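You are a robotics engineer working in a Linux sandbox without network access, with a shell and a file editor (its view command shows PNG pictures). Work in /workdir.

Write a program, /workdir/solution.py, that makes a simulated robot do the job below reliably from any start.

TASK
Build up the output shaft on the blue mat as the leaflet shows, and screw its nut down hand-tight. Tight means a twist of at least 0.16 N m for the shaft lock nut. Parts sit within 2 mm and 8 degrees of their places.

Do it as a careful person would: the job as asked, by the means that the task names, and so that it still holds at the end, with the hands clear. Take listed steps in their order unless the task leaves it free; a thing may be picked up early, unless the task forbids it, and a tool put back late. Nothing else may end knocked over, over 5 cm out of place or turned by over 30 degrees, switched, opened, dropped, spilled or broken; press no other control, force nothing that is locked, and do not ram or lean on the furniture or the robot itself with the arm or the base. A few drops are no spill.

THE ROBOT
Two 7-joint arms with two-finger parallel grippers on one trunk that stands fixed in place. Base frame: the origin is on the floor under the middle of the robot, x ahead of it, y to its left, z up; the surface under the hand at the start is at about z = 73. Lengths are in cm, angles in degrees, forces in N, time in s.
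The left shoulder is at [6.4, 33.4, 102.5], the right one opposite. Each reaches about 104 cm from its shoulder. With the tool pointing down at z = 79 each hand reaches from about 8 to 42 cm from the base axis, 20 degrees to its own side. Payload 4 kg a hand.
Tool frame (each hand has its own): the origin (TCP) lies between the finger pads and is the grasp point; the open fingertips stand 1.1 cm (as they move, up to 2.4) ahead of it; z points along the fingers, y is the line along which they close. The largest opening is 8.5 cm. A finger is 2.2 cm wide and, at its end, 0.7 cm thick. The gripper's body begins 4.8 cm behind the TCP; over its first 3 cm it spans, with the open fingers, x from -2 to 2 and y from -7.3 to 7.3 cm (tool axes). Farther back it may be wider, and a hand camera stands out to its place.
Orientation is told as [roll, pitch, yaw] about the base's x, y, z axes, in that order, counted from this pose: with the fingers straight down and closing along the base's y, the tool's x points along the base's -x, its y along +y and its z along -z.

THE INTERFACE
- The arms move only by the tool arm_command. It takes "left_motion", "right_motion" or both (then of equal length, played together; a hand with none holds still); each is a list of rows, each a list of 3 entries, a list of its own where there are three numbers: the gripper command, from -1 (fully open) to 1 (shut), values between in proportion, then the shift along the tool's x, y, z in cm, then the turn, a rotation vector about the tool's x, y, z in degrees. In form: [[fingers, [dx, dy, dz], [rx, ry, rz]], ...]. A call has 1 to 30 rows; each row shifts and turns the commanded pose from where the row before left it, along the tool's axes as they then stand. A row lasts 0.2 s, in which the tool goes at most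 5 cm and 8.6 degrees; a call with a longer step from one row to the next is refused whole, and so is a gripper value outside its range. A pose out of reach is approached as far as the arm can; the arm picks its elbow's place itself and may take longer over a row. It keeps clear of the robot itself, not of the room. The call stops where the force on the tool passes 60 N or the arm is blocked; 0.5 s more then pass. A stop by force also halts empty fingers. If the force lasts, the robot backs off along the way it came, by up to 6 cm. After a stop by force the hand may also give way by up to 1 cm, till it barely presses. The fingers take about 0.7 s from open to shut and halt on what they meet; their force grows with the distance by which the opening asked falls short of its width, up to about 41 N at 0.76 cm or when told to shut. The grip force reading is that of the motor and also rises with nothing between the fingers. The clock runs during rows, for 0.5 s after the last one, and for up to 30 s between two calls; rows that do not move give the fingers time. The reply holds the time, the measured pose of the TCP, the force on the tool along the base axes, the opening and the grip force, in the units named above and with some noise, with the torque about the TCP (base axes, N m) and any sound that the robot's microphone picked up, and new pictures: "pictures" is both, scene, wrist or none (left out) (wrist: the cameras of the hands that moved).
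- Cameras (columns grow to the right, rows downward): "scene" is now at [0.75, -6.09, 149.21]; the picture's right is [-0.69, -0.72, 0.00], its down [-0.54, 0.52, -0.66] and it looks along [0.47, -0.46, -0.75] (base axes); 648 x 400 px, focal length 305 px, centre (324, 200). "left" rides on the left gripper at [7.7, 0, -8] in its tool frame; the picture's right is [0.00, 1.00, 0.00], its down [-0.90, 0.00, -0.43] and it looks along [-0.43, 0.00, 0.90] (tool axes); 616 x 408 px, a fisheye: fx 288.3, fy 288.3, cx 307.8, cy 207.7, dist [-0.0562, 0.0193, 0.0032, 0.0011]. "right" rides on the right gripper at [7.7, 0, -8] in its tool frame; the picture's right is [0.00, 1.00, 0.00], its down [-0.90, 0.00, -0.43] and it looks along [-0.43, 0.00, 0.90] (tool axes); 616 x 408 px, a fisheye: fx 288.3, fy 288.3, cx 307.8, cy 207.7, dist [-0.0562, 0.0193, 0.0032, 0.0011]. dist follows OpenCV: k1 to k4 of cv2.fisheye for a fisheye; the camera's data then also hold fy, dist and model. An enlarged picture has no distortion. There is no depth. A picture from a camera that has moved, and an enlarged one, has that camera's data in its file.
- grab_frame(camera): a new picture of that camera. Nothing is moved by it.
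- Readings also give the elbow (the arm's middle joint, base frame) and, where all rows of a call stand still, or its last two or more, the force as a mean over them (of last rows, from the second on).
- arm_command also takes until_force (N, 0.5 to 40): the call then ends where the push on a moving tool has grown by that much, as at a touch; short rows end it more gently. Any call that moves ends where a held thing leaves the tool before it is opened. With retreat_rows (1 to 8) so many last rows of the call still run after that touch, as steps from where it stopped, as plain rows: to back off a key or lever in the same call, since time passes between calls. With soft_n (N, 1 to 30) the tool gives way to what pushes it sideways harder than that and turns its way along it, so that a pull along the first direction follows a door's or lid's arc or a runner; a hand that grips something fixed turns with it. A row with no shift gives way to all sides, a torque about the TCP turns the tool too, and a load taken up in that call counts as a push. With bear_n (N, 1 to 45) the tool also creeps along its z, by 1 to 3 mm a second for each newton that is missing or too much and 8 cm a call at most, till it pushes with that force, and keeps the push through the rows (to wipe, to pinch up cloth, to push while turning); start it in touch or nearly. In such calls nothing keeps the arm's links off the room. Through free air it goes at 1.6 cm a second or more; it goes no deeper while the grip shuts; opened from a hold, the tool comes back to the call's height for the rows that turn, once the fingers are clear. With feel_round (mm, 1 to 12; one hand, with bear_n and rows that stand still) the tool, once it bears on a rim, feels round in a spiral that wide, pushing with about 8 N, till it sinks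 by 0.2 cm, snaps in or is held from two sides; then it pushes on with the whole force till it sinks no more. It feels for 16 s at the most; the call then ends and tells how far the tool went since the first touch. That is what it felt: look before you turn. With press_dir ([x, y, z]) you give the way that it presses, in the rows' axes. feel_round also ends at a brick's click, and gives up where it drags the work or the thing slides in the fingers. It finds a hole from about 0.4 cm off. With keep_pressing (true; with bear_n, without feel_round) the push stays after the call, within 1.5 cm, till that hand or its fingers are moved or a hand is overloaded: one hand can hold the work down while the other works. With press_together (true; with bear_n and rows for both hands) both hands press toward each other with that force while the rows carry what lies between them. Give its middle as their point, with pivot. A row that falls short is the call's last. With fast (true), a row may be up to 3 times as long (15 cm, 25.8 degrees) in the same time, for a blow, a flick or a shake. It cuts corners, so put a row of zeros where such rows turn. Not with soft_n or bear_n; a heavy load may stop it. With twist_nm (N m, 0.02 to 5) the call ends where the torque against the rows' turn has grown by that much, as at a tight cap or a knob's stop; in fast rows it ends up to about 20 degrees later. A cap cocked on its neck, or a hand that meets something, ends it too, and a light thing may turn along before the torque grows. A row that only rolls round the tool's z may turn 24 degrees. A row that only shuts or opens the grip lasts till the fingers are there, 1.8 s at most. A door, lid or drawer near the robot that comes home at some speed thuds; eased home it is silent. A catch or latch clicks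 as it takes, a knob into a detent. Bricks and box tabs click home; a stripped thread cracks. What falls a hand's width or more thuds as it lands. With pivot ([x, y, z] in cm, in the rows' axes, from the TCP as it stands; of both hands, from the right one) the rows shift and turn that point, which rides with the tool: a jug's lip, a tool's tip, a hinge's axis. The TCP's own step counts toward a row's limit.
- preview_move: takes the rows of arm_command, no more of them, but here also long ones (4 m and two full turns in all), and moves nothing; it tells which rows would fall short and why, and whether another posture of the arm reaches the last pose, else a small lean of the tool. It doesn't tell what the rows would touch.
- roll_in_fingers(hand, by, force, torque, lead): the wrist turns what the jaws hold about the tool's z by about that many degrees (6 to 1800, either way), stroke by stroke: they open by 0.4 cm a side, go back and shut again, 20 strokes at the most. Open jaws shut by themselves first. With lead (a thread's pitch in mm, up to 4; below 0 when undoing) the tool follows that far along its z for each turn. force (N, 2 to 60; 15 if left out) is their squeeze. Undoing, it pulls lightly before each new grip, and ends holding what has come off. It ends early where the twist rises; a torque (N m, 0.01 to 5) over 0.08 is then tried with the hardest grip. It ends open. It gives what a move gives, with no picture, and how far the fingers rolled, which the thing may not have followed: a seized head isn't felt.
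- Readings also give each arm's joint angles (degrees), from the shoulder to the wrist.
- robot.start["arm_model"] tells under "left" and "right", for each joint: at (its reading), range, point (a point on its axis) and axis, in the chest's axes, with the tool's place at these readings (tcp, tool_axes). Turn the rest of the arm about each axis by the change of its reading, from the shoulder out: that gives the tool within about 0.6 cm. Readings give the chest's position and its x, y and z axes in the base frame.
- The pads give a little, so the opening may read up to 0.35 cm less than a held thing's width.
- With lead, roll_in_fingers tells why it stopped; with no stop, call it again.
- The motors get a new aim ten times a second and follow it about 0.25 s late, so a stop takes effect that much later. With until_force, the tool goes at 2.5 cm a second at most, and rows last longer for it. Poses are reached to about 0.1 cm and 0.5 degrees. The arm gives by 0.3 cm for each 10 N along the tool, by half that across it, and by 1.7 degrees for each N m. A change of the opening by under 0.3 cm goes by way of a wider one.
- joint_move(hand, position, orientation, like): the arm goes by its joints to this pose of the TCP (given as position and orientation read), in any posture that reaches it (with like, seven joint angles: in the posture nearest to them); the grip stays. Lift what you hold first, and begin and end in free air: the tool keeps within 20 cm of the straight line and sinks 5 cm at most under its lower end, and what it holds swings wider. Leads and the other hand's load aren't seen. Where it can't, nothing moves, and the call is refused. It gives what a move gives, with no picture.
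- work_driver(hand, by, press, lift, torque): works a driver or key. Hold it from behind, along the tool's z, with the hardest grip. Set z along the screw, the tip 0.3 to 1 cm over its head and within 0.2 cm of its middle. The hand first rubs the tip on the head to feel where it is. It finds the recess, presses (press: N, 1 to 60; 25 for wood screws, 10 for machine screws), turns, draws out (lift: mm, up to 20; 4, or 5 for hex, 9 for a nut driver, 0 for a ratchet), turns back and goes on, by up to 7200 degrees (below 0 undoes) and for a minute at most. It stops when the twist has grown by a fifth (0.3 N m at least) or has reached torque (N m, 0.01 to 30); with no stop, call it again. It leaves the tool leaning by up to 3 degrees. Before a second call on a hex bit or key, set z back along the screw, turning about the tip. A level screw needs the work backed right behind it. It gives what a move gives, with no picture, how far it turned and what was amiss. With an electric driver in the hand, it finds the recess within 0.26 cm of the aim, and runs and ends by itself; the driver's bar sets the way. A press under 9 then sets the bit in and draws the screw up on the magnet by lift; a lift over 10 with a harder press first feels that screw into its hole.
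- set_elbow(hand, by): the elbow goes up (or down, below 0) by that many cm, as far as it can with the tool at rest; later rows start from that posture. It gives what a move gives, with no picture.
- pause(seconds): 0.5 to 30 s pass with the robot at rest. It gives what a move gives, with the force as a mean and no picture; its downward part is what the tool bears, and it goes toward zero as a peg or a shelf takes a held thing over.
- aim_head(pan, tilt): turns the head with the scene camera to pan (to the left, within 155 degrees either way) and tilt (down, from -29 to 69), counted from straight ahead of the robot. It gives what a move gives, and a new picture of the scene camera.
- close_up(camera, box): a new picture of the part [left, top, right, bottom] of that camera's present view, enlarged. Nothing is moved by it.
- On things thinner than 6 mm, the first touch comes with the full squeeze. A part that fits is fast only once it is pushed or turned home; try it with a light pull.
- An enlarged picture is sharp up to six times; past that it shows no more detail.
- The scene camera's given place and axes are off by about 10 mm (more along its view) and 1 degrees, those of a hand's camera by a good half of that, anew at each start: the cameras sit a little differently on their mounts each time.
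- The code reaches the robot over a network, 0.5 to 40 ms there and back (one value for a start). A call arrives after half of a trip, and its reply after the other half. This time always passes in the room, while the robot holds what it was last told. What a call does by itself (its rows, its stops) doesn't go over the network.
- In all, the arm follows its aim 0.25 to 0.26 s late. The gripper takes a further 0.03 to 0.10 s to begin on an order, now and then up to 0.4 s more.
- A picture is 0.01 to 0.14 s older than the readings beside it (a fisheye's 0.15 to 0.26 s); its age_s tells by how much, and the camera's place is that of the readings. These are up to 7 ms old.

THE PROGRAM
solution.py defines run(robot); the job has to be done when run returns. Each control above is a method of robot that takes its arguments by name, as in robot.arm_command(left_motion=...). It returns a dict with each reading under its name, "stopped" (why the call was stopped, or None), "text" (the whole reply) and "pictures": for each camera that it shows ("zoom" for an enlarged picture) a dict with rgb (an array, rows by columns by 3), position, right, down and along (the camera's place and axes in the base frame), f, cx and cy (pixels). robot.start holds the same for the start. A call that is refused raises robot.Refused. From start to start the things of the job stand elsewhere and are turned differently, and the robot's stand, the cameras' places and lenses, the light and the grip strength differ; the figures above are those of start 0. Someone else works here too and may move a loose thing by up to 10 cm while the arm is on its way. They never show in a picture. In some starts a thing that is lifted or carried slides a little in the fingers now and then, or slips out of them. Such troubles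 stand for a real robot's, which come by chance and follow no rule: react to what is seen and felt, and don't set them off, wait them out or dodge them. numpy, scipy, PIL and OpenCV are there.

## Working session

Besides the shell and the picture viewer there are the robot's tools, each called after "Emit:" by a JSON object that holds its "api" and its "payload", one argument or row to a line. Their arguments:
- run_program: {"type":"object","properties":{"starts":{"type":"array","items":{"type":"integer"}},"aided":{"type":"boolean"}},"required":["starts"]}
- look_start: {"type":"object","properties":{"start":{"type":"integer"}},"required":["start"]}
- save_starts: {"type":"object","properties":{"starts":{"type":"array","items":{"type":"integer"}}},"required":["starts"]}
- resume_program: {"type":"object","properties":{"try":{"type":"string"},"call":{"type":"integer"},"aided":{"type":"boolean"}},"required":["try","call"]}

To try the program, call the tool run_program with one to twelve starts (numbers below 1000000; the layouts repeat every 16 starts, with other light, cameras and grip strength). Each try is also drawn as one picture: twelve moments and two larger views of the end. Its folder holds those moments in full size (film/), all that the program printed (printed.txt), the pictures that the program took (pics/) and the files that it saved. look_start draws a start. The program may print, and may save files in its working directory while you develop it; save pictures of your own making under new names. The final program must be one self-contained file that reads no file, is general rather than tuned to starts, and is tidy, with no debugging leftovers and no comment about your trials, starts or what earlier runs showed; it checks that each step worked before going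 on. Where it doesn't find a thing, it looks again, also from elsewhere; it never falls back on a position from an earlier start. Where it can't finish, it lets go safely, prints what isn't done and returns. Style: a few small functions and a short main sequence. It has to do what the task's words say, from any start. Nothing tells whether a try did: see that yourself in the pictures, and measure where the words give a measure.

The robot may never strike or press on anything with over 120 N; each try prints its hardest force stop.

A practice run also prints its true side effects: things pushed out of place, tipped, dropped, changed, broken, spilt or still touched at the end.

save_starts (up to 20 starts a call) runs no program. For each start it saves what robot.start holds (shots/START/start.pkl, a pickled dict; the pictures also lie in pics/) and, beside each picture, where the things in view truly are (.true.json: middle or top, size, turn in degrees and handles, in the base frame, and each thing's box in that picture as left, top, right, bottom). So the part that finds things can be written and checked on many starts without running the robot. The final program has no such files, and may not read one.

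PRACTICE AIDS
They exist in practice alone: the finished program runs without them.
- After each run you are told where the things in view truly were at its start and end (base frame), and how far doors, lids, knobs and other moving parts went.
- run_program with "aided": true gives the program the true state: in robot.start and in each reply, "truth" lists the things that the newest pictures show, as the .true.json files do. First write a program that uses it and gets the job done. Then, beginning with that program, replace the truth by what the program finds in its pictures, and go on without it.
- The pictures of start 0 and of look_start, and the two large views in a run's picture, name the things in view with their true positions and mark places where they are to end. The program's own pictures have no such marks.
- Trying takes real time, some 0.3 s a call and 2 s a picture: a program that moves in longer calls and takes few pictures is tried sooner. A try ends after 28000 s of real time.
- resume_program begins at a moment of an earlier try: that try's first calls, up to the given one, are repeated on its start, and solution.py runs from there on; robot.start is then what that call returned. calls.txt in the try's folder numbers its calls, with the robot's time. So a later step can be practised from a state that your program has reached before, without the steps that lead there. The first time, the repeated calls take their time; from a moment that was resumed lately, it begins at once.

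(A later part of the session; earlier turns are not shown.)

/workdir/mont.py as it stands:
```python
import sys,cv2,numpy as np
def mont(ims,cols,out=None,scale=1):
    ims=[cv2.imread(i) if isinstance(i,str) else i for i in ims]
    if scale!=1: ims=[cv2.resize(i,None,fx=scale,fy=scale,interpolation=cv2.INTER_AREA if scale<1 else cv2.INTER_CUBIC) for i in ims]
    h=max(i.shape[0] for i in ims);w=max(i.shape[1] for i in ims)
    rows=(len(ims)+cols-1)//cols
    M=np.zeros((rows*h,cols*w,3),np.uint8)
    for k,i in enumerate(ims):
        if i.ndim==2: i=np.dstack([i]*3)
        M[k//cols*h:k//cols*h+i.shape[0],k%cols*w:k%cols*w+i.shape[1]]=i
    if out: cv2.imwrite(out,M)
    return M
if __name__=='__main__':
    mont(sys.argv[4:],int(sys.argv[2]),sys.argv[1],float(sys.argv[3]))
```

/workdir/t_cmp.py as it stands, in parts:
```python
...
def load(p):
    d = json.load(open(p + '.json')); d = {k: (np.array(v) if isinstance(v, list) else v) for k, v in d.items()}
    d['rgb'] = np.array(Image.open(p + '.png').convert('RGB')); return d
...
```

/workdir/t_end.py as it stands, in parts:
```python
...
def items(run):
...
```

Emit:
{"api": "run_program", "payload": {
  "starts": [60000,61009,62002,63011,64004,65013,66006,67015,68008,69017,70010,71019]
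}}

```text
start 60000: the program ran to its end; ended at 1056 s after 606 calls; force stops 0; side effects: none; picture: runs/044_start60000/film.png
truly, at the start (base frame, cm): shaft bearing cone middle [61.8, -34.3, 73.8], turned 142.0 degrees; bronze thrust ring middle [28.0, -70.6, 73.4], turned -176.0 degrees; needle cage middle [60.3, -19.9, 74.1], turned 5.0 degrees; red-marked gear middle [53.6, -39.3, 74.1], turned 154.0 degrees; brass synchro ring middle [25.9, -59.8, 73.4], turned -11.0 degrees; dark synchro hub middle [53.4, -25.3, 73.8], turned 171.0 degrees; grooved shift sleeve middle [36.8, -57.5, 73.8], turned 128.0 degrees; needle cage middle [40.3, -74.4, 74.1], turned -164.0 degrees; brass synchro ring middle [72.4, -32.8, 73.4], turned -133.0 degrees; blue-marked gear middle [36.1, -44.7, 74.1], turned 10.0 degrees; wide black distance ring middle [66.8, -40.1, 73.4], turned 47.0 degrees; green-marked gear middle [29.2, -50.3, 73.7], turned -45.0 degrees; bright distance collar middle [34.2, -65.8, 73.5], turned 123.0 degrees; yellow-marked gear middle [44.9, -33.8, 73.7], turned -40.0 degrees; white-marked gear middle [65.9, -25.8, 73.7], turned 36.0 degrees; shaft bearing cone middle [42.8, -65.4, 73.8], turned 77.0 degrees
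truly, at the end (base frame, cm): shaft bearing cone middle [47.7, -50.6, 77.8], turned 97.0 degrees; bronze thrust ring middle [47.8, -50.5, 79.1], turned -130.0 degrees; needle cage middle [47.7, -50.6, 80.6], turned -35.0 degrees; red-marked gear middle [47.7, -50.6, 80.6], turned 140.0 degrees; brass synchro ring middle [47.7, -50.6, 83.7], turned -10.0 degrees; dark synchro hub middle [47.7, -50.6, 82.5], turned 166.0 degrees; grooved shift sleeve middle [47.7, -50.6, 82.5], turned 133.0 degrees; needle cage middle [47.7, -50.6, 84.4], turned -133.0 degrees; brass synchro ring middle [47.7, -50.6, 81.3], turned 152.0 degrees; blue-marked gear middle [47.7, -50.5, 84.4], turned -11.0 degrees; wide black distance ring middle [47.7, -50.6, 85.9], turned 17.0 degrees; green-marked gear middle [47.8, -50.6, 87.0], turned -16.0 degrees; bright distance collar middle [47.7, -50.6, 88.3], turned 133.0 degrees; yellow-marked gear middle [47.7, -50.6, 89.5], turned -75.0 degrees; white-marked gear middle [47.7, -50.5, 90.9], turned -15.0 degrees; shaft bearing cone middle [47.7, -50.5, 92.5], turned 127.0 degrees
the lock nut sits badly in the fingers
The nut is down and holds against 0.41 N m.
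The shaft is built up.

start 61009: the program ran to its end; ended at 1007 s after 598 calls; force stops 0; side effects: none; picture: runs/044_start61009/film.png
truly, at the start (base frame, cm): shaft bearing cone middle [64.2, 19.7, 73.8], turned -168.0 degrees; bronze thrust ring middle [70.9, -37.1, 73.4], turned -80.0 degrees; needle cage middle [57.7, 29.6, 74.1], turned 69.0 degrees; red-marked gear middle [56.9, 1.1, 74.1], turned 163.0 degrees; brass synchro ring middle [61.0, -25.9, 73.4], turned 12.0 degrees; dark synchro hub middle [56.4, 17.9, 73.8], turned -160.0 degrees; grooved shift sleeve middle [68.3, -14.3, 73.8], turned 164.0 degrees; needle cage middle [74.5, -24.7, 74.1], turned -87.0 degrees; brass synchro ring middle [76.0, 27.8, 73.4], turned -106.0 degrees; blue-marked gear middle [57.8, -8.3, 74.1], turned 30.0 degrees; wide black distance ring middle [75.2, 14.5, 73.4], turned 98.0 degrees; green-marked gear middle [68.4, -22.7, 73.7], turned -3.0 degrees; bright distance collar middle [77.3, -34.1, 73.5], turned -157.0 degrees; yellow-marked gear middle [64.7, 12.0, 73.7], turned 9.0 degrees; white-marked gear middle [66.4, 29.4, 73.7], turned 88.0 degrees; shaft bearing cone middle [76.6, -14.0, 73.8], turned 136.0 degrees
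truly, at the end (base frame, cm): shaft bearing cone middle [69.5, -2.0, 77.8], turned 167.0 degrees; bronze thrust ring middle [69.5, -2.0, 93.7], turned -25.0 degrees; red-marked gear middle [69.5, -2.0, 80.6], turned 158.0 degrees; brass synchro ring middle [69.5, -1.9, 81.3], turned 27.0 degrees; dark synchro hub middle [69.5, -2.0, 82.5], turned -149.0 degrees; grooved shift sleeve middle [69.4, -2.0, 82.5], turned 169.0 degrees; needle cage middle [69.5, -2.0, 84.4], turned -63.0 degrees; brass synchro ring middle [69.6, -2.0, 83.7], turned -136.0 degrees; blue-marked gear middle [69.5, -2.1, 84.4], turned 39.0 degrees; wide black distance ring middle [69.5, -2.0, 85.9], turned 80.0 degrees; green-marked gear middle [69.5, -2.0, 87.0], turned 30.0 degrees; bright distance collar middle [69.5, -2.0, 88.3], turned -127.0 degrees; yellow-marked gear middle [69.5, -2.0, 89.5], turned -30.0 degrees; white-marked gear middle [69.5, -2.0, 90.9], turned 31.0 degrees; shaft bearing cone middle [69.6, -2.0, 92.5], turned 141.0 degrees; shaft lock nut middle [69.5, -2.0, 94.9], turned 85.0 degrees
The nut is down and holds against 0.41 N m.
The shaft is built up.

start 62002: the program ran to its end; ended at 1094 s after 638 calls; force stops 0; side effects: none; picture: runs/044_start62002/film.png
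truly, at the start (base frame, cm): shaft bearing cone middle [58.6, -39.8, 73.8], turned -161.0 degrees; bronze thrust ring middle [25.8, -74.0, 73.4], turned -146.0 degrees; needle cage middle [60.5, -19.1, 74.1], turned 40.0 degrees; red-marked gear middle [39.7, -41.2, 74.1], turned 168.0 degrees; brass synchro ring middle [22.5, -57.9, 73.4], turned 10.0 degrees; dark synchro hub middle [52.0, -25.1, 73.8], turned 163.0 degrees; grooved shift sleeve middle [37.3, -57.9, 73.8], turned 118.0 degrees; needle cage middle [36.4, -72.7, 74.1], turned -171.0 degrees; brass synchro ring middle [70.6, -34.7, 73.4], turned -148.0 degrees; blue-marked gear middle [31.1, -50.0, 74.1], turned 14.0 degrees; wide black distance ring middle [66.5, -43.1, 73.4], turned 39.0 degrees; green-marked gear middle [30.2, -64.6, 73.7], turned -25.0 degrees; bright distance collar middle [33.3, -81.2, 73.5], turned 158.0 degrees; yellow-marked gear middle [46.4, -30.1, 73.7], turned -44.0 degrees; white-marked gear middle [62.7, -30.5, 73.7], turned 39.0 degrees; shaft bearing cone middle [44.9, -64.4, 73.8], turned 119.0 degrees
truly, at the end (base frame, cm): shaft bearing cone middle [47.7, -50.5, 77.8], turned 174.0 degrees; bronze thrust ring middle [47.7, -50.6, 93.7], turned -81.0 degrees; needle cage middle [47.7, -50.5, 80.6], turned -6.0 degrees; red-marked gear middle [47.7, -50.5, 80.6], turned -178.0 degrees; brass synchro ring middle [47.8, -50.6, 83.7], turned 24.0 degrees; dark synchro hub middle [47.7, -50.5, 82.5], turned 165.0 degrees; grooved shift sleeve middle [47.7, -50.5, 82.5], turned 118.0 degrees; needle cage middle [47.8, -50.5, 84.4], turned -157.0 degrees; brass synchro ring middle [47.7, -50.6, 81.3], turned 156.0 degrees; blue-marked gear middle [47.8, -50.5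, 84.4], turned -7.0 degrees; wide black distance ring middle [47.7, -50.5, 85.9], turned 15.0 degrees; green-marked gear middle [47.7, -50.6, 87.0], turned -15.0 degrees; bright distance collar middle [47.7, -50.5, 88.3], turned 145.0 degrees; yellow-marked gear middle [47.7, -50.6, 89.5], turned -74.0 degrees; white-marked gear middle [47.7, -50.6, 90.9], turned -13.0 degrees; shaft bearing cone middle [47.7, -50.6, 92.5], turned 170.0 degrees
the right arm fell short of its aim (stopped (right hand): the held thing left the tool; the commanded pose is now the measured one)
the right arm fell short of its aim (stopped in row 8 (right hand): the held thing left the tool; the commanded pose is now the measured one)
The nut is down and holds against 0.37 N m.
The shaft is built up.

start 63011: the program ran to its end; ended at 1163 s after 687 calls; force stops 0; side effects: none; picture: runs/044_start63011/film.png
truly, at the start (base frame, cm): shaft bearing cone middle [62.1, -33.7, 73.8], turned -163.0 degrees; bronze thrust ring middle [23.1, -69.6, 73.4], turned -175.0 degrees; needle cage middle [60.2, -19.7, 74.1], turned 8.0 degrees; red-marked gear middle [57.3, -41.1, 74.1], turned 133.0 degrees; brass synchro ring middle [26.2, -55.6, 73.4], turned -7.0 degrees; dark synchro hub middle [52.4, -25.3, 73.8], turned 161.0 degrees; grooved shift sleeve middle [38.2, -57.6, 73.8], turned 115.0 degrees; needle cage middle [37.2, -70.8, 74.1], turned -164.0 degrees; brass synchro ring middle [75.2, -34.0, 73.4], turned -171.0 degrees; blue-marked gear middle [36.8, -44.0, 74.1], turned 21.0 degrees; wide black distance ring middle [68.6, -38.7, 73.4], turned 50.0 degrees; green-marked gear middle [32.2, -65.3, 73.7], turned -6.0 degrees; bright distance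 collar middle [40.4, -81.1, 73.5], turned 125.0 degrees; yellow-marked gear middle [45.8, -39.2, 73.7], turned -42.0 degrees; white-marked gear middle [67.8, -26.6, 73.7], turned 5.0 degrees; shaft bearing cone middle [45.1, -64.2, 73.8], turned 96.0 degrees
truly, at the end (base frame, cm): shaft bearing cone middle [47.7, -50.6, 77.8], turned 160.0 degrees; bronze thrust ring middle [47.8, -50.6, 93.7], turned -113.0 degrees; needle cage middle [47.7, -50.5, 80.6], turned -37.0 degrees; red-marked gear middle [47.7, -50.5, 80.6], turned 119.0 degrees; brass synchro ring middle [47.7, -50.5, 81.3], turned 27.0 degrees; dark synchro hub middle [47.8, -50.6, 82.5], turned 104.0 degrees; grooved shift sleeve middle [47.8, -50.6, 82.5], turned 125.0 degrees; needle cage middle [47.8, -50.6, 84.4], turned -139.0 degrees; brass synchro ring middle [47.7, -50.6, 83.7], turned 91.0 degrees; blue-marked gear middle [47.8, -50.6, 84.4], turned 31.0 degrees; wide black distance ring middle [47.8, -50.5, 85.9], turned 15.0 degrees; green-marked gear middle [47.7, -50.6, 87.0], turned -15.0 degrees; yellow-marked gear middle [47.7, -50.6, 89.5], turned -14.0 degrees; white-marked gear middle [47.8, -50.6, 90.9], turned -76.0 degrees; shaft bearing cone middle [47.7, -50.5, 92.5], turned 145.0 degrees; shaft lock nut middle [47.7, -50.6, 94.9], turned 25.0 degrees
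the bearing cone seems to stop short of its seat
the right arm fell short of its aim (stopped in row 3 (right hand): the held thing left the tool; the commanded pose is now the measured one)
the bright distance collar seems to stop short of its seat
the right arm fell short of its aim (stopped in row 18 (right hand): the held thing left the tool; the commanded pose is now the measured one)
the bearing cone seems to stop short of its seat
The nut is down and holds against 0.42 N m.
The shaft is built up.

start 64004: the program ran to its end; ended at 1438 s after 965 calls; force stops 0; side effects: os cage a on the floor; picture: runs/044_start64004/film.png
truly, at the start (base frame, cm): shaft bearing cone middle [61.8, -33.9, 73.8], turned -165.0 degrees; bronze thrust ring middle [26.8, -70.6, 73.4], turned -136.0 degrees; needle cage middle [59.2, -24.2, 74.1], turned 38.0 degrees; red-marked gear middle [54.4, -40.5, 74.1], turned 140.0 degrees; brass synchro ring middle [25.7, -57.9, 73.4], turned 8.0 degrees; dark synchro hub middle [53.1, -28.2, 73.8], turned 148.0 degrees; grooved shift sleeve middle [38.2, -57.6, 73.8], turned 115.0 degrees; needle cage middle [36.5, -73.4, 74.1], turned -153.0 degrees; brass synchro ring middle [78.2, -42.7, 73.4], turned -177.0 degrees; blue-marked gear middle [32.3, -48.8, 74.1], turned 16.0 degrees; wide black distance ring middle [70.5, -38.8, 73.4], turned 56.0 degrees; green-marked gear middle [31.9, -64.4, 73.7], turned -29.0 degrees; bright distance collar middle [40.5, -85.2, 73.5], turned 137.0 degrees; yellow-marked gear middle [47.1, -33.4, 73.7], turned -38.0 degrees; white-marked gear middle [67.2, -26.1, 73.7], turned 20.0 degrees; shaft bearing cone middle [44.5, -63.8, 73.8], turned 97.0 degrees
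truly, at the end (base frame, cm): shaft bearing cone middle [47.8, -50.5, 77.8], turned 160.0 degrees; bronze thrust ring middle [26.8, -70.6, 73.4], turned -136.0 degrees; needle cage middle [-53.1, -77.6, 1.1], turned 45.0 degrees; red-marked gear middle [47.7, -50.6, 80.6], turned -22.0 degrees; brass synchro ring middle [25.7, -57.9, 73.4], turned 8.0 degrees; dark synchro hub middle [47.8, -50.6, 82.5], turned 104.0 degrees; grooved shift sleeve middle [47.7, -50.6, 82.5], turned 125.0 degrees; needle cage middle [47.7, -50.5, 80.6], turned -69.0 degrees; blue-marked gear middle [32.3, -48.8, 74.1], turned 16.0 degrees; wide black distance ring middle [70.5, -38.8, 73.4], turned 56.0 degrees; green-marked gear middle [31.9, -64.4, 73.7], turned -29.0 degrees; bright distance collar middle [40.5, -85.2, 73.5], turned 137.0 degrees; yellow-marked gear middle [47.1, -33.4, 73.7], turned -38.0 degrees; white-marked gear middle [67.2, -26.1, 73.7], turned 20.0 degrees; shaft bearing cone middle [44.5, -63.8, 73.8], turned 97.0 degrees; bronze thrust ring middle [47.8, -50.6, 79.1], turned -46.0 degrees
the right arm fell short of its aim (stopped in row 18 (right hand): the held thing left the tool; the commanded pose is now the measured one)
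the right arm fell short of its aim (stopped (right hand): the held thing left the tool; the commanded pose is now the measured one)
the red-marked gear seems to stop short of its seat
the right arm fell short of its aim (stopped in row 12 (right hand): the held thing left the tool; the commanded pose is now the measured one)
the needle cage is nowhere on the mat
the needle cage is nowhere on the mat
the needle cage is nowhere on the mat
the needle cage is nowhere on the mat
the needle cage is nowhere on the mat
the needle cage is nowhere on the mat
the needle cage is nowhere on the mat
the needle cage is nowhere on the mat
Not done: needle cage, brass synchro ring, blue-marked gear, black distance ring, green-marked gear, bright distance collar, yellow-marked gear, white-marked gear, bearing cone, bronze thrust ring, lock nut

start 65013: the program ran to its end; ended at 1005 s after 582 calls; force stops 0; side effects: none; picture: runs/044_start65013/film.png
truly, at the start (base frame, cm): shaft bearing cone middle [64.1, -35.4, 73.8], turned 175.0 degrees; bronze thrust ring middle [22.9, -72.0, 73.4], turned -151.0 degrees; needle cage middle [62.5, -19.2, 74.1], turned 7.0 degrees; red-marked gear middle [54.6, -41.1, 74.1], turned 153.0 degrees; brass synchro ring middle [24.8, -58.7, 73.4], turned -22.0 degrees; dark synchro hub middle [55.6, -25.5, 73.8], turned -179.0 degrees; grooved shift sleeve middle [37.6, -58.1, 73.8], turned 113.0 degrees; needle cage middle [36.7, -72.4, 74.1], turned -136.0 degrees; brass synchro ring middle [74.1, -37.5, 73.4], turned 154.0 degrees; blue-marked gear middle [35.2, -47.2, 74.1], turned -7.0 degrees; wide black distance ring middle [67.8, -41.0, 73.4], turned 51.0 degrees; green-marked gear middle [30.5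, -66.5, 73.7], turned -40.0 degrees; bright distance collar middle [33.3, -82.7, 73.5], turned 124.0 degrees; yellow-marked gear middle [47.5, -31.3, 73.7], turned -15.0 degrees; white-marked gear middle [66.9, -26.3, 73.7], turned 37.0 degrees; shaft bearing cone middle [44.7, -65.1, 73.8], turned 107.0 degrees
truly, at the end (base frame, cm): shaft bearing cone middle [47.7, -50.5, 77.8], turned 130.0 degrees; bronze thrust ring middle [47.8, -50.5, 79.1], turned -106.0 degrees; needle cage middle [47.8, -50.5, 80.6], turned -83.0 degrees; red-marked gear middle [47.8, -50.5, 80.6], turned 143.0 degrees; brass synchro ring middle [47.7, -50.5, 83.7], turned -27.0 degrees; dark synchro hub middle [47.7, -50.5, 82.5], turned 165.0 degrees; grooved shift sleeve middle [47.8, -50.6, 82.5], turned 123.0 degrees; needle cage middle [47.8, -50.5, 84.4], turned -112.0 degrees; brass synchro ring middle [47.8, -50.5, 81.3], turned 109.0 degrees; blue-marked gear middle [47.8, -50.5, 84.4], turned -28.0 degrees; wide black distance ring middle [47.8, -50.5, 85.9], turned -33.0 degrees; green-marked gear middle [47.8, -50.6, 87.0], turned -15.0 degrees; bright distance collar middle [47.8, -50.5, 88.3], turned 109.0 degrees; yellow-marked gear middle [47.8, -50.5, 89.5], turned -15.0 degrees; white-marked gear middle [47.7, -50.6, 90.9], turned -15.0 degrees; shaft bearing cone middle [47.7, -50.5, 92.5], turned 157.0 degrees
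the lock nut seems to stop short of its seat
The nut is down and holds against 0.52 N m.
The shaft is built up.

start 66006: the program ran to its end; ended at 1026 s after 597 calls; force stops 0; side effects: none; picture: runs/044_start66006/film.png
truly, at the start (base frame, cm): shaft bearing cone middle [67.7, 19.2, 73.8], turned -141.0 degrees; bronze thrust ring middle [70.7, -33.3, 73.4], turned -78.0 degrees; needle cage middle [54.9, 28.5, 74.1], turned 60.0 degrees; red-marked gear middle [68.4, 10.6, 74.1], turned -164.0 degrees; brass synchro ring middle [61.8, -25.8, 73.4], turned 45.0 degrees; dark synchro hub middle [58.5, 21.6, 73.8], turned -142.0 degrees; grooved shift sleeve middle [66.5, -13.3, 73.8], turned 151.0 degrees; needle cage middle [78.1, -25.6, 74.1], turned -101.0 degrees; brass synchro ring middle [73.6, 26.9, 73.4], turned -102.0 degrees; blue-marked gear middle [56.2, -11.9, 74.1], turned 28.0 degrees; wide black distance ring middle [74.9, 20.3, 73.4], turned 94.0 degrees; green-marked gear middle [69.9, -24.7, 73.7], turned 16.0 degrees; bright distance collar middle [79.2, -35.0, 73.5], turned 164.0 degrees; yellow-marked gear middle [59.2, 9.0, 73.7], turned 32.0 degrees; white-marked gear middle [66.3, 27.6, 73.7], turned 52.0 degrees; shaft bearing cone middle [76.4, -16.2, 73.8], turned 148.0 degrees
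truly, at the end (base frame, cm): shaft bearing cone middle [69.5, -2.0, 92.5], turned 179.0 degrees; needle cage middle [69.5, -2.0, 84.4], turned 36.0 degrees; red-marked gear middle [69.5, -2.0, 80.6], turned -179.0 degrees; brass synchro ring middle [69.6, -2.0, 81.3], turned 77.0 degrees; dark synchro hub middle [69.5, -2.0, 82.5], turned 150.0 degrees; grooved shift sleeve middle [69.5, -2.0, 82.5], turned 155.0 degrees; brass synchro ring middle [69.5, -2.0, 83.7], turned -125.0 degrees; blue-marked gear middle [69.5, -2.1, 84.4], turned 48.0 degrees; wide black distance ring middle [69.5, -2.0, 85.9], turned 65.0 degrees; green-marked gear middle [69.5, -2.0, 87.0], turned 30.0 degrees; bright distance collar middle [69.5, -2.0, 88.3], turned -166.0 degrees; yellow-marked gear middle [69.5, -2.0, 89.5], turned -30.0 degrees; white-marked gear middle [69.5, -2.0, 90.9], turned 30.0 degrees; shaft bearing cone middle [69.5, -2.0, 77.8], turned 168.0 degrees; bronze thrust ring middle [69.5, -2.0, 93.7], turned 39.0 degrees; shaft lock nut middle [69.5, -2.0, 94.9], turned 85.0 degrees
The nut is down and holds against 0.47 N m.
The shaft is built up.

start 67015: the program ran to its end; ended at 1393 s after 898 calls; force stops 0; side effects: none; picture: runs/044_start67015/film.png
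truly, at the start (base frame, cm): shaft bearing cone middle [60.8, 11.2, 73.8], turned -140.0 degrees; bronze thrust ring middle [69.4, -37.2, 73.4], turned -89.0 degrees; needle cage middle [59.8, 22.7, 74.1], turned 51.0 degrees; red-marked gear middle [58.0, 0.1, 74.1], turned 162.0 degrees; brass synchro ring middle [60.3, -22.2, 73.4], turned 34.0 degrees; dark synchro hub middle [69.9, 10.6, 73.8], turned -169.0 degrees; grooved shift sleeve middle [68.2, -13.4, 73.8], turned 157.0 degrees; needle cage middle [83.8, -22.7, 74.1], turned -128.0 degrees; brass synchro ring middle [76.9, 29.1, 73.4], turned -123.0 degrees; blue-marked gear middle [57.8, -11.8, 74.1], turned 27.0 degrees; wide black distance ring middle [77.6, 18.3, 73.4], turned 68.0 degrees; green-marked gear middle [69.2, -22.8, 73.7], turned 33.0 degrees; bright distance collar middle [76.4, -28.3, 73.5], turned -179.0 degrees; yellow-marked gear middle [53.7, 11.6, 73.7], turned 3.0 degrees; white-marked gear middle [67.0, 28.0, 73.7], turned 61.0 degrees; shaft bearing cone middle [76.5, -14.0, 73.8], turned 110.0 degrees
truly, at the end (base frame, cm): shaft bearing cone middle [69.5, -2.0, 77.8], turned -160.0 degrees; bronze thrust ring middle [69.5, -2.0, 93.7], turned -40.0 degrees; red-marked gear middle [69.6, -2.0, 80.6], turned 167.0 degrees; brass synchro ring middle [69.5, -2.0, 81.3], turned 48.0 degrees; dark synchro hub middle [69.5, -2.0, 82.5], turned 150.0 degrees; grooved shift sleeve middle [69.6, -2.0, 82.5], turned -12.0 degrees; needle cage middle [69.5, -2.0, 84.4], turned -112.0 degrees; brass synchro ring middle [69.5, -2.1, 83.7], turned -158.0 degrees; blue-marked gear middle [69.5, -2.1, 84.4], turned 43.0 degrees; wide black distance ring middle [69.5, -2.0, 85.9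], turned 50.0 degrees; green-marked gear middle [69.5, -2.0, 87.0], turned 89.0 degrees; bright distance collar middle [69.5, -2.0, 88.3], turned -147.0 degrees; yellow-marked gear middle [69.5, -2.0, 89.5], turned -29.0 degrees; white-marked gear middle [69.5, -2.0, 90.9], turned 90.0 degrees; shaft bearing cone middle [69.5, -2.0, 92.5], turned 124.0 degrees; shaft lock nut middle [69.5, -2.0, 94.9], turned 85.0 degrees
the right arm fell short of its aim (stopped in row 7 (right hand): the held thing left the tool; the commanded pose is now the measured one)
the right arm fell short of its aim (stopped in row 18 (right hand): the held thing left the tool; the commanded pose is now the measured one)
the right arm fell short of its aim (stopped (right hand): the held thing left the tool; the commanded pose is now the measured one)
the shift sleeve is nowhere on the mat
The nut is down and holds against 0.46 N m.
The shaft is built up.

start 68008: the program ran to its end; ended at 1132 s after 725 calls; force stops 0; side effects: none; picture: runs/044_start68008/film.png
truly, at the start (base frame, cm): shaft bearing cone middle [66.0, 18.8, 73.8], turned -116.0 degrees; bronze thrust ring middle [69.2, -31.3, 73.4], turned -74.0 degrees; needle cage middle [53.7, 26.4, 74.1], turned 69.0 degrees; red-marked gear middle [58.6, 1.2, 74.1], turned -156.0 degrees; brass synchro ring middle [56.9, -22.8, 73.4], turned 56.0 degrees; dark synchro hub middle [58.3, 18.3, 73.8], turned -133.0 degrees; grooved shift sleeve middle [67.6, -15.9, 73.8], turned 166.0 degrees; needle cage middle [76.1, -26.9, 74.1], turned -132.0 degrees; brass synchro ring middle [75.0, 27.1, 73.4], turned -111.0 degrees; blue-marked gear middle [56.0, -12.3, 74.1], turned 49.0 degrees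; wide black distance ring middle [73.2, 17.6, 73.4], turned 96.0 degrees; green-marked gear middle [66.0, -24.3, 73.7], turned 3.0 degrees; bright distance collar middle [76.5, -35.2, 73.5], turned -159.0 degrees; yellow-marked gear middle [56.0, 9.4, 73.7], turned 2.0 degrees; white-marked gear middle [63.9, 27.9, 73.7], turned 98.0 degrees; shaft bearing cone middle [75.8, -14.1, 73.8], turned 154.0 degrees
truly, at the end (base frame, cm): shaft bearing cone middle [69.5, -2.0, 77.8], turned -137.0 degrees; bronze thrust ring middle [69.5, -2.0, 93.7], turned -28.0 degrees; red-marked gear middle [69.5, -1.9, 80.6], turned -159.0 degrees; brass synchro ring middle [69.4, -1.9, 81.3], turned 76.0 degrees; dark synchro hub middle [69.5, -2.0, 82.5], turned -151.0 degrees; grooved shift sleeve middle [69.5, -1.9, 82.5], turned 158.0 degrees; needle cage middle [69.5, -2.0, 84.4], turned -117.0 degrees; brass synchro ring middle [69.5, -2.1, 83.7], turned -147.0 degrees; blue-marked gear middle [69.5, -2.1, 84.4], turned 61.0 degrees; wide black distance ring middle [69.5, -2.0, 85.9], turned 66.0 degrees; green-marked gear middle [69.5, -2.0, 87.0], turned 28.0 degrees; bright distance collar middle [69.5, -2.0, 88.3], turned -117.0 degrees; yellow-marked gear middle [69.5, -2.0, 89.5], turned -30.0 degrees; white-marked gear middle [69.5, -2.0, 90.9], turned 30.0 degrees; shaft bearing cone middle [69.5, -2.0, 92.5], turned 159.0 degrees; shaft lock nut middle [69.5, -2.0, 94.9], turned 79.0 degrees
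the blue-marked gear is no longer where it was
the yellow-marked gear seems to stop short of its seat
The nut is down and holds against 0.42 N m.
The shaft is built up.

start 69017: the program ran to its end; ended at 1022 s after 603 calls; force stops 0; side effects: none; picture: runs/044_start69017/film.png
truly, at the start (base frame, cm): shaft bearing cone middle [58.6, 10.5, 73.8], turned -128.0 degrees; bronze thrust ring middle [65.0, -35.4, 73.4], turned -86.0 degrees; needle cage middle [69.0, 28.5, 74.1], turned 104.0 degrees; red-marked gear middle [67.0, 11.1, 74.1], turned -179.0 degrees; brass synchro ring middle [57.6, -25.7, 73.4], turned 40.0 degrees; dark synchro hub middle [54.8, 19.5, 73.8], turned -156.0 degrees; grooved shift sleeve middle [67.2, -14.9, 73.8], turned 172.0 degrees; needle cage middle [76.0, -26.2, 74.1], turned -127.0 degrees; brass synchro ring middle [83.5, 26.6, 73.4], turned -101.0 degrees; blue-marked gear middle [57.0, -12.3, 74.1], turned 43.0 degrees; wide black distance ring middle [72.7, 23.0, 73.4], turned 97.0 degrees; green-marked gear middle [69.2, -25.1, 73.7], turned 10.0 degrees; bright distance collar middle [71.2, -32.1, 73.5], turned 159.0 degrees; yellow-marked gear middle [54.5, 1.6, 73.7], turned 4.0 degrees; white-marked gear middle [65.3, 22.2, 73.7], turned 93.0 degrees; shaft bearing cone middle [74.7, -14.5, 73.8], turned 167.0 degrees
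truly, at the end (base frame, cm): shaft bearing cone middle [69.5, -2.0, 77.8], turned -147.0 degrees; bronze thrust ring middle [69.5, -2.0, 93.7], turned -41.0 degrees; needle cage middle [69.5, -2.0, 84.4], turned 63.0 degrees; red-marked gear middle [69.5, -2.0, 80.6], turned 166.0 degrees; brass synchro ring middle [69.6, -2.0, 81.3], turned 65.0 degrees; dark synchro hub middle [69.5, -2.0, 82.5], turned -150.0 degrees; grooved shift sleeve middle [69.5, -1.9, 82.5], turned -167.0 degrees; brass synchro ring middle [69.5, -2.0, 83.7], turned -111.0 degrees; blue-marked gear middle [69.5, -2.0, 84.4], turned 57.0 degrees; wide black distance ring middle [69.5, -2.0, 85.9], turned 63.0 degrees; green-marked gear middle [69.5, -2.0, 87.0], turned 33.0 degrees; bright distance collar middle [69.5, -2.0, 88.3], turned -161.0 degrees; yellow-marked gear middle [69.5, -2.0, 89.5], turned 29.0 degrees; white-marked gear middle [69.5, -2.0, 90.9], turned 30.0 degrees; shaft bearing cone middle [69.5, -2.0, 92.5], turned -178.0 degrees; shaft lock nut middle [69.5, -2.0, 94.9], turned 25.0 degrees
The nut is down and holds against 0.41 N m.
The shaft is built up.

start 70010: the program ran to its end; ended at 1017 s after 598 calls; force stops 0; side effects: none; picture: runs/044_start70010/film.png
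truly, at the start (base frame, cm): shaft bearing cone middle [64.4, 20.8, 73.8], turned -108.0 degrees; bronze thrust ring middle [69.5, -30.5, 73.4], turned -95.0 degrees; needle cage middle [54.0, 31.4, 74.1], turned 70.0 degrees; red-marked gear middle [57.8, 0.9, 74.1], turned 164.0 degrees; brass synchro ring middle [57.9, -21.1, 73.4], turned 28.0 degrees; dark synchro hub middle [56.7, 19.5, 73.8], turned -162.0 degrees; grooved shift sleeve middle [67.7, -13.7, 73.8], turned 160.0 degrees; needle cage middle [76.4, -25.8, 74.1], turned -91.0 degrees; brass synchro ring middle [76.0, 27.8, 73.4], turned -159.0 degrees; blue-marked gear middle [58.2, -8.3, 74.1], turned 28.0 degrees; wide black distance ring middle [71.7, 17.1, 73.4], turned 122.0 degrees; green-marked gear middle [67.3, -22.6, 73.7], turned 18.0 degrees; bright distance collar middle [78.9, -35.2, 73.5], turned -150.0 degrees; yellow-marked gear middle [66.0, 9.0, 73.7], turned 22.0 degrees; white-marked gear middle [68.3, 28.5, 73.7], turned 67.0 degrees; shaft bearing cone middle [76.1, -15.5, 73.8], turned 143.0 degrees
truly, at the end (base frame, cm): shaft bearing cone middle [69.5, -2.0, 77.8], turned -139.0 degrees; bronze thrust ring middle [69.5, -2.0, 93.7], turned -73.0 degrees; needle cage middle [69.5, -2.0, 84.4], turned 45.0 degrees; red-marked gear middle [69.6, -2.0, 80.6], turned 159.0 degrees; brass synchro ring middle [69.6, -2.1, 81.3], turned 63.0 degrees; dark synchro hub middle [69.5, -2.0, 82.5], turned 151.0 degrees; grooved shift sleeve middle [69.5, -2.0, 82.5], turned 165.0 degrees; brass synchro ring middle [69.5, -2.0, 83.7], turned 171.0 degrees; blue-marked gear middle [69.6, -2.0, 84.4], turned 48.0 degrees; wide black distance ring middle [69.5, -2.0, 85.9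], turned 112.0 degrees; green-marked gear middle [69.5, -2.0, 87.0], turned 30.0 degrees; bright distance collar middle [69.5, -2.0, 88.3], turned -122.0 degrees; yellow-marked gear middle [69.5, -2.0, 89.5], turned 31.0 degrees; white-marked gear middle [69.5, -2.0, 90.9], turned 30.0 degrees; shaft bearing cone middle [69.5, -2.0, 92.5], turned 174.0 degrees; shaft lock nut middle [69.5, -2.0, 94.9], turned 85.0 degrees
The nut is down and holds against 0.36 N m.
The shaft is built up.

start 71019: the program ran to its end; ended at 1068 s after 616 calls; force stops 0; side effects: none; picture: runs/044_start71019/film.png
truly, at the start (base frame, cm): shaft bearing cone middle [50.6, -31.3, 73.8], turned 152.0 degrees; bronze thrust ring middle [23.6, -68.6, 73.4], turned -106.0 degrees; needle cage middle [63.7, -20.3, 74.1], turned 29.0 degrees; red-marked gear middle [56.2, -41.1, 74.1], turned 151.0 degrees; brass synchro ring middle [25.5, -54.4, 73.4], turned -32.0 degrees; dark synchro hub middle [54.4, -23.2, 73.8], turned 155.0 degrees; grooved shift sleeve middle [38.2, -57.6, 73.8], turned 115.0 degrees; needle cage middle [37.3, -70.4, 74.1], turned -165.0 degrees; brass synchro ring middle [72.9, -35.5, 73.4], turned 161.0 degrees; blue-marked gear middle [36.0, -45.8, 74.1], turned 3.0 degrees; wide black distance ring middle [65.9, -39.3, 73.4], turned 40.0 degrees; green-marked gear middle [29.6, -63.9, 73.7], turned -34.0 degrees; bright distance collar middle [30.4, -73.0, 73.5], turned 167.0 degrees; yellow-marked gear middle [41.5, -36.8, 73.7], turned -53.0 degrees; white-marked gear middle [61.2, -32.5, 73.7], turned 28.0 degrees; shaft bearing cone middle [43.4, -66.5, 73.8], turned 115.0 degrees
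truly, at the end (base frame, cm): shaft bearing cone middle [47.7, -50.5, 77.8], turned 137.0 degrees; bronze thrust ring middle [47.8, -50.5, 93.7], turned -36.0 degrees; needle cage middle [47.8, -50.5, 80.6], turned -51.0 degrees; red-marked gear middle [47.8, -50.5, 80.6], turned 136.0 degrees; brass synchro ring middle [47.8, -50.5, 83.7], turned -47.0 degrees; dark synchro hub middle [47.8, -50.5, 82.5], turned 105.0 degrees; grooved shift sleeve middle [47.8, -50.5, 82.5], turned 125.0 degrees; needle cage middle [47.7, -50.5, 84.4], turned -150.0 degrees; brass synchro ring middle [47.8, -50.5, 81.3], turned 117.0 degrees; blue-marked gear middle [47.8, -50.5, 84.4], turned -22.0 degrees; wide black distance ring middle [47.7, -50.6, 85.9], turned 41.0 degrees; green-marked gear middle [47.8, -50.5, 87.0], turned -15.0 degrees; bright distance collar middle [47.7, -50.5, 88.3], turned -138.0 degrees; yellow-marked gear middle [47.8, -50.5, 89.5], turned -15.0 degrees; white-marked gear middle [47.7, -50.5, 90.9], turned -14.0 degrees; shaft bearing cone middle [47.8, -50.5, 92.5], turned 164.0 degrees
the lock nut sits badly in the fingers
the lock nut sits badly in the fingers
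The nut is down and holds against 0.58 N m.
The shaft is built up.
```

View /workdir/runs/044_start64004/film.png

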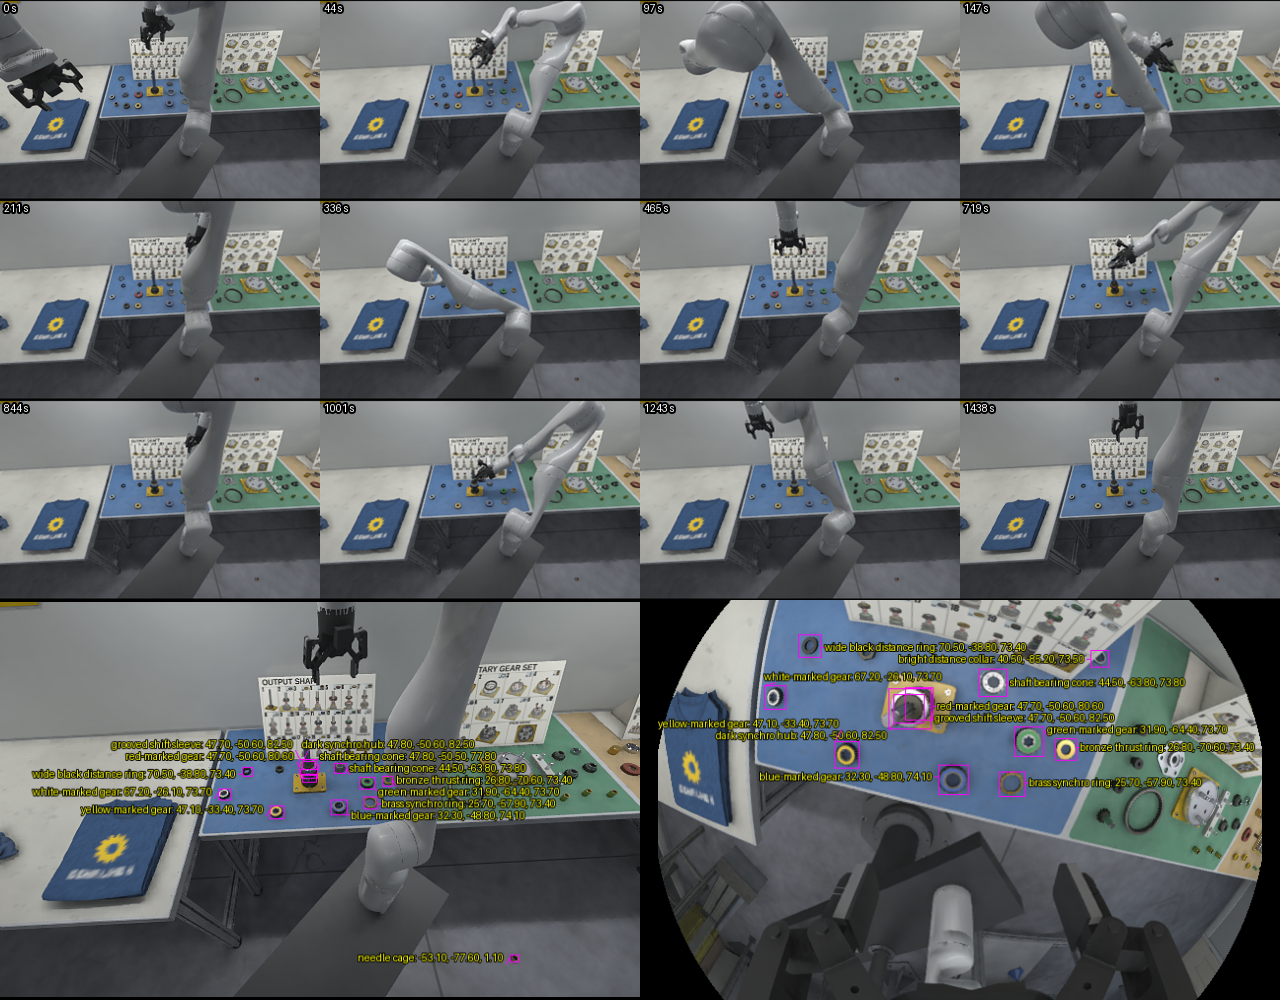

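```bash
cd /workdir && ls runs/044_start64004/film; sed -n '85,260p' runs/044_start64004/calls.txt | awk '{printf "%s %s %s; ", $1, $2, substr($4,1,5)}'; echo; ls runs/044_start64004/pics | grep -v zoom | grep png | tr '\n' ' '
```

```text
00_0s.png
01_44s.png
02_97s.png
03_147s.png
04_211s.png
05_336s.png
06_465s.png
07_719s.png
08_844s.png
09_1001s.png
10_1243s.png
11_1438s.png
85 124.5 joint; 86 128.3 arm_c; 87 129.4 arm_c; 88 131.3 arm_c; 89 133.4 joint; 90 135.3 arm_c; 91 136.2 joint; 92 136.2 close; 93 137.2 arm_c; 94 138.9 arm_c; 95 139.8 joint; 96 141.1 arm_c; 97 142.2 arm_c; 98 143.0 joint; 99 143.0 close; 100 147.2 arm_c; 101 149.8 joint; 102 151.4 arm_c; 103 152.2 joint; 104 152.2 close; 105 153.1 joint; 106 159.6 arm_c; 107 160.4 joint; 108 164.3 arm_c; 109 165.4 arm_c; 110 167.1 arm_c; 111 169.5 joint; 112 171.2 arm_c; 113 172.0 joint; 114 172.0 close; 115 173.1 arm_c; 116 174.8 arm_c; 117 175.7 joint; 118 177.0 arm_c; 119 178.3 arm_c; 120 179.1 joint; 121 179.1 close; 122 184.4 arm_c; 123 185.1 joint; 124 189.4 joint; 125 191.8 arm_c; 126 192.8 pause; 127 192.8 grab_; 128 193.0 close; 129 193.4 close; 130 193.9 close; 131 194.5 close; 132 194.9 close; 133 195.4 close; 134 196.4 close; 135 197.0 close; 136 197.6 close; 137 198.1 close; 138 198.6 close; 139 199.2 close; 140 199.8 close; 141 205.9 joint; 142 206.9 pause; 143 206.9 grab_; 144 207.0 close; 145 207.6 close; 146 208.1 close; 147 208.6 close; 148 209.1 close; 149 209.7 close; 150 210.2 close; 151 211.2 close; 152 211.7 close; 153 212.8 close; 154 214.7 close; 155 221.6 joint; 156 222.6 pause; 157 222.6 grab_; 158 222.8 close; 159 223.3 close; 160 223.8 close; 161 224.4 close; 162 225.5 close; 163 226.1 close; 164 226.8 close; 165 227.5 close; 166 228.1 close; 167 229.3 close; 168 237.7 joint; 169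 238.7 pause; 170 238.7 grab_; 171 238.9 close; 172 239.6 close; 173 240.2 close; 174 240.7 close; 175 241.3 close; 176 242.7 close; 177 243.3 close; 178 243.9 close; 179 244.3 close; 180 244.7 close; 181 245.8 close; 182 246.3 close; 183 254.4 joint; 184 256.3 arm_c; 185 257.1 joint; 186 257.1 close; 187 258.2 arm_c; 188 259.9 arm_c; 189 260.6 joint; 190 261.9 arm_c; 191 263.0 arm_c; 192 263.8 joint; 193 263.8 close; 194 267.9 arm_c; 195 274.1 joint; 196 275.1 arm_c; 197 276.0 joint; 198 276.0 close; 199 276.8 joint; 200 282.9 arm_c; 201 283.7 joint; 202 287.6 arm_c; 203 288.8 arm_c; 204 290.5 arm_c; 205 303.1 joint; 206 304.9 arm_c; 207 305.7 joint; 208 305.7 close; 209 306.8 arm_c; 210 308.5 arm_c; 211 309.3 joint; 212 310.9 arm_c; 213 312.0 arm_c; 214 312.8 joint; 215 312.8 close; 216 317.0 arm_c; 217 319.1 joint; 218 320.2 arm_c; 219 321.7 joint; 220 321.7 close; 221 322.5 joint; 222 328.7 arm_c; 223 329.4 joint; 224 332.4 arm_c; 225 333.3 arm_c; 226 334.1 joint; 227 336.2 arm_c; 228 337.1 arm_c; 229 337.9 joint; 230 339.7 arm_c; 231 340.6 arm_c; 232 341.4 joint; 233 343.3 arm_c; 234 344.2 arm_c; 235 345.0 joint; 236 346.9 arm_c; 237 347.8 arm_c; 238 348.6 joint; 239 350.4 arm_c; 240 351.3 arm_c; 241 352.0 joint; 242 353.8 arm_c; 243 354.8 arm_c; 244 355.5 joint; 245 357.2 arm_c; 246 358.1 arm_c; 247 358.8 joint; 248 360.6 arm_c; 249 361.5 arm_c; 250 362.2 joint; 251 363.9 arm_c; 252 364.9 arm_c; 253 365.6 joint; 254 367.3 arm_c; 255 368.2 arm_c; 256 369.0 joint; 257 371.1 arm_c; 258 372.0 arm_c; 259 373.5 joint; 260 375.3 arm_c; 
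000_left.png 000_right.png 000_scene.png 006_right.png 043_right.png 064_right.png 1008_right.png 1018_right.png 1021_right.png 1024_right.png 151_right.png 168_right.png 184_right.png 198_right.png 330_right.png 346_right.png 359_right.png 373_right.png 450_right.png 463_right.png 475_right.png 487_right.png 546_right.png 557_right.png 569_right.png 579_right.png 589_right.png 592_right.png 596_right.png 607_right.png 619_right.png 631_right.png 641_right.png 651_right.png 654_right.png 657_right.png 669_right.png 680_right.png 692_right.png 702_right.png 712_right.png 715_right.png 718_right.png 730_right.png 741_right.png 752_right.png 762_right.png 773_right.png 776_right.png 779_right.png 790_right.png 802_right.png 814_right.png 824_right.png 834_right.png 837_right.png 840_right.png 852_right.png 863_right.png 875_right.png 885_right.png 896_right.png 899_right.png 902_right.png 913_right.png 924_right.png 937_right.png 947_right.png 957_right.png 960_right.png 963_right.png 974_right.png 986_right.png 998_right.png 
```

```bash
cd /workdir && P=runs/044_start64004/pics; Q=runs/040_start50012/pics; python3 mont.py m.png 2 1 $P/064_right.png $P/151_right.png $Q/138_right.png $Q/177_right.png; sed -n '100,150p' runs/040_start50012/calls.txt | awk '{printf "%s %s %s; ", $1, $2, substr($4,1,5)}'; python3 -c "
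import json
for p in ('$P/064_right','$P/151_right','$Q/138_right','$Q/177_right'): print(p, {k:v for k,v in json.load(open(p+'.json')).items() if k in ('t','position','age_s')})"
```

```text
100 159.5 joint; 101 159.5 close; 102 160.7 arm_c; 103 162.4 arm_c; 104 163.2 joint; 105 164.3 arm_c; 106 165.6 arm_c; 107 166.4 joint; 108 166.4 close; 109 169.0 arm_c; 110 170.3 arm_c; 111 171.6 arm_c; 112 176.8 joint; 113 178.1 arm_c; 114 179.1 pause; 115 179.2 grab_; 116 179.3 close; 117 179.9 close; 118 180.6 close; 119 181.2 close; 120 181.9 close; 121 182.5 close; 122 183.3 close; 123 184.2 close; 124 184.8 close; 125 185.4 close; 126 186.0 close; 127 186.7 close; 128 187.5 close; 129 188.1 close; 130 188.8 close; 131 190.0 close; 132 190.6 close; 133 199.2 joint; 134 201.7 arm_c; 135 202.4 joint; 136 202.4 close; 137 203.6 arm_c; 138 205.4 arm_c; 139 206.1 joint; 140 207.5 arm_c; 141 208.6 arm_c; 142 209.4 joint; 143 209.4 close; 144 212.3 arm_c; 145 213.6 arm_c; 146 214.7 arm_c; 147 222.4 joint; 148 223.7 arm_c; 149 224.7 pause; 150 224.7 grab_; runs/044_start64004/pics/064_right {'position': [30.7, -67.55, 119.06], 'age_s': 0.217}
runs/044_start64004/pics/151_right {'position': [47.58, -50.62, 119.08], 'age_s': 0.214}
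runs/040_start50012/pics/138_right {'position': [47.69, -50.36, 119.16], 'age_s': 0.186}
runs/040_start50012/pics/177_right {'position': [47.65, -50.54, 119.14], 'age_s': 0.168}
```

View /workdir/m.png

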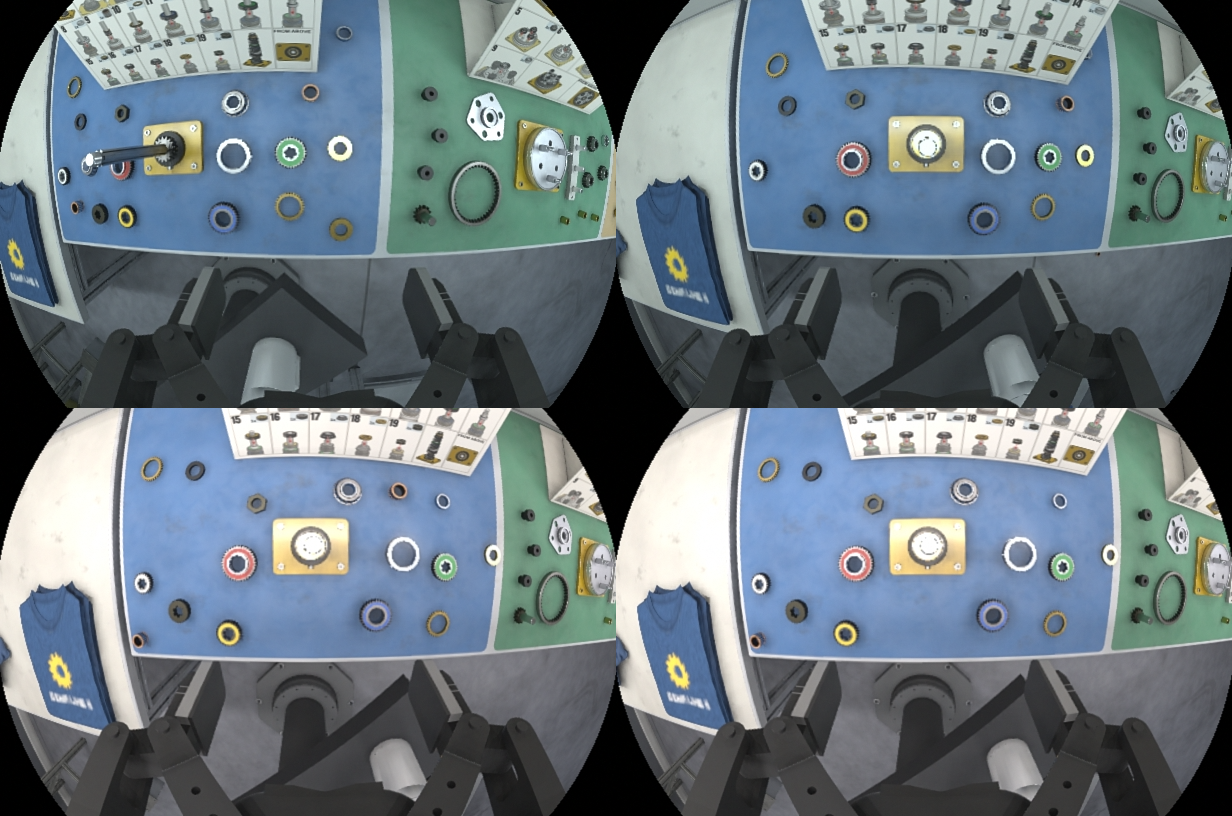

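```bash
cd /workdir && python3 - <<'EOF'
import cv2
from mont import mont
ims=[]
for s in (60000,62002,63011,65013,71019,61009):
    im=cv2.imread(f'runs/044_start{s}/film.png')[600:1000,0:640][20:270].copy()
    cv2.putText(im,str(s),(5,20),0,0.7,(0,0,255),2); ims.append(im)
mont(ims,2,'m.png',1.3)
ims=[]
for s in (66006,67015,68008,69017,70010):
    im=cv2.imread(f'runs/044_start{s}/film.png')[600:1000,0:640][20:270].copy()
    cv2.putText(im,str(s),(5,20),0,0.7,(0,0,255),2); ims.append(im)
mont(ims,2,'v/m2.png',1.3)
EOF
```

```text
(no output)
```

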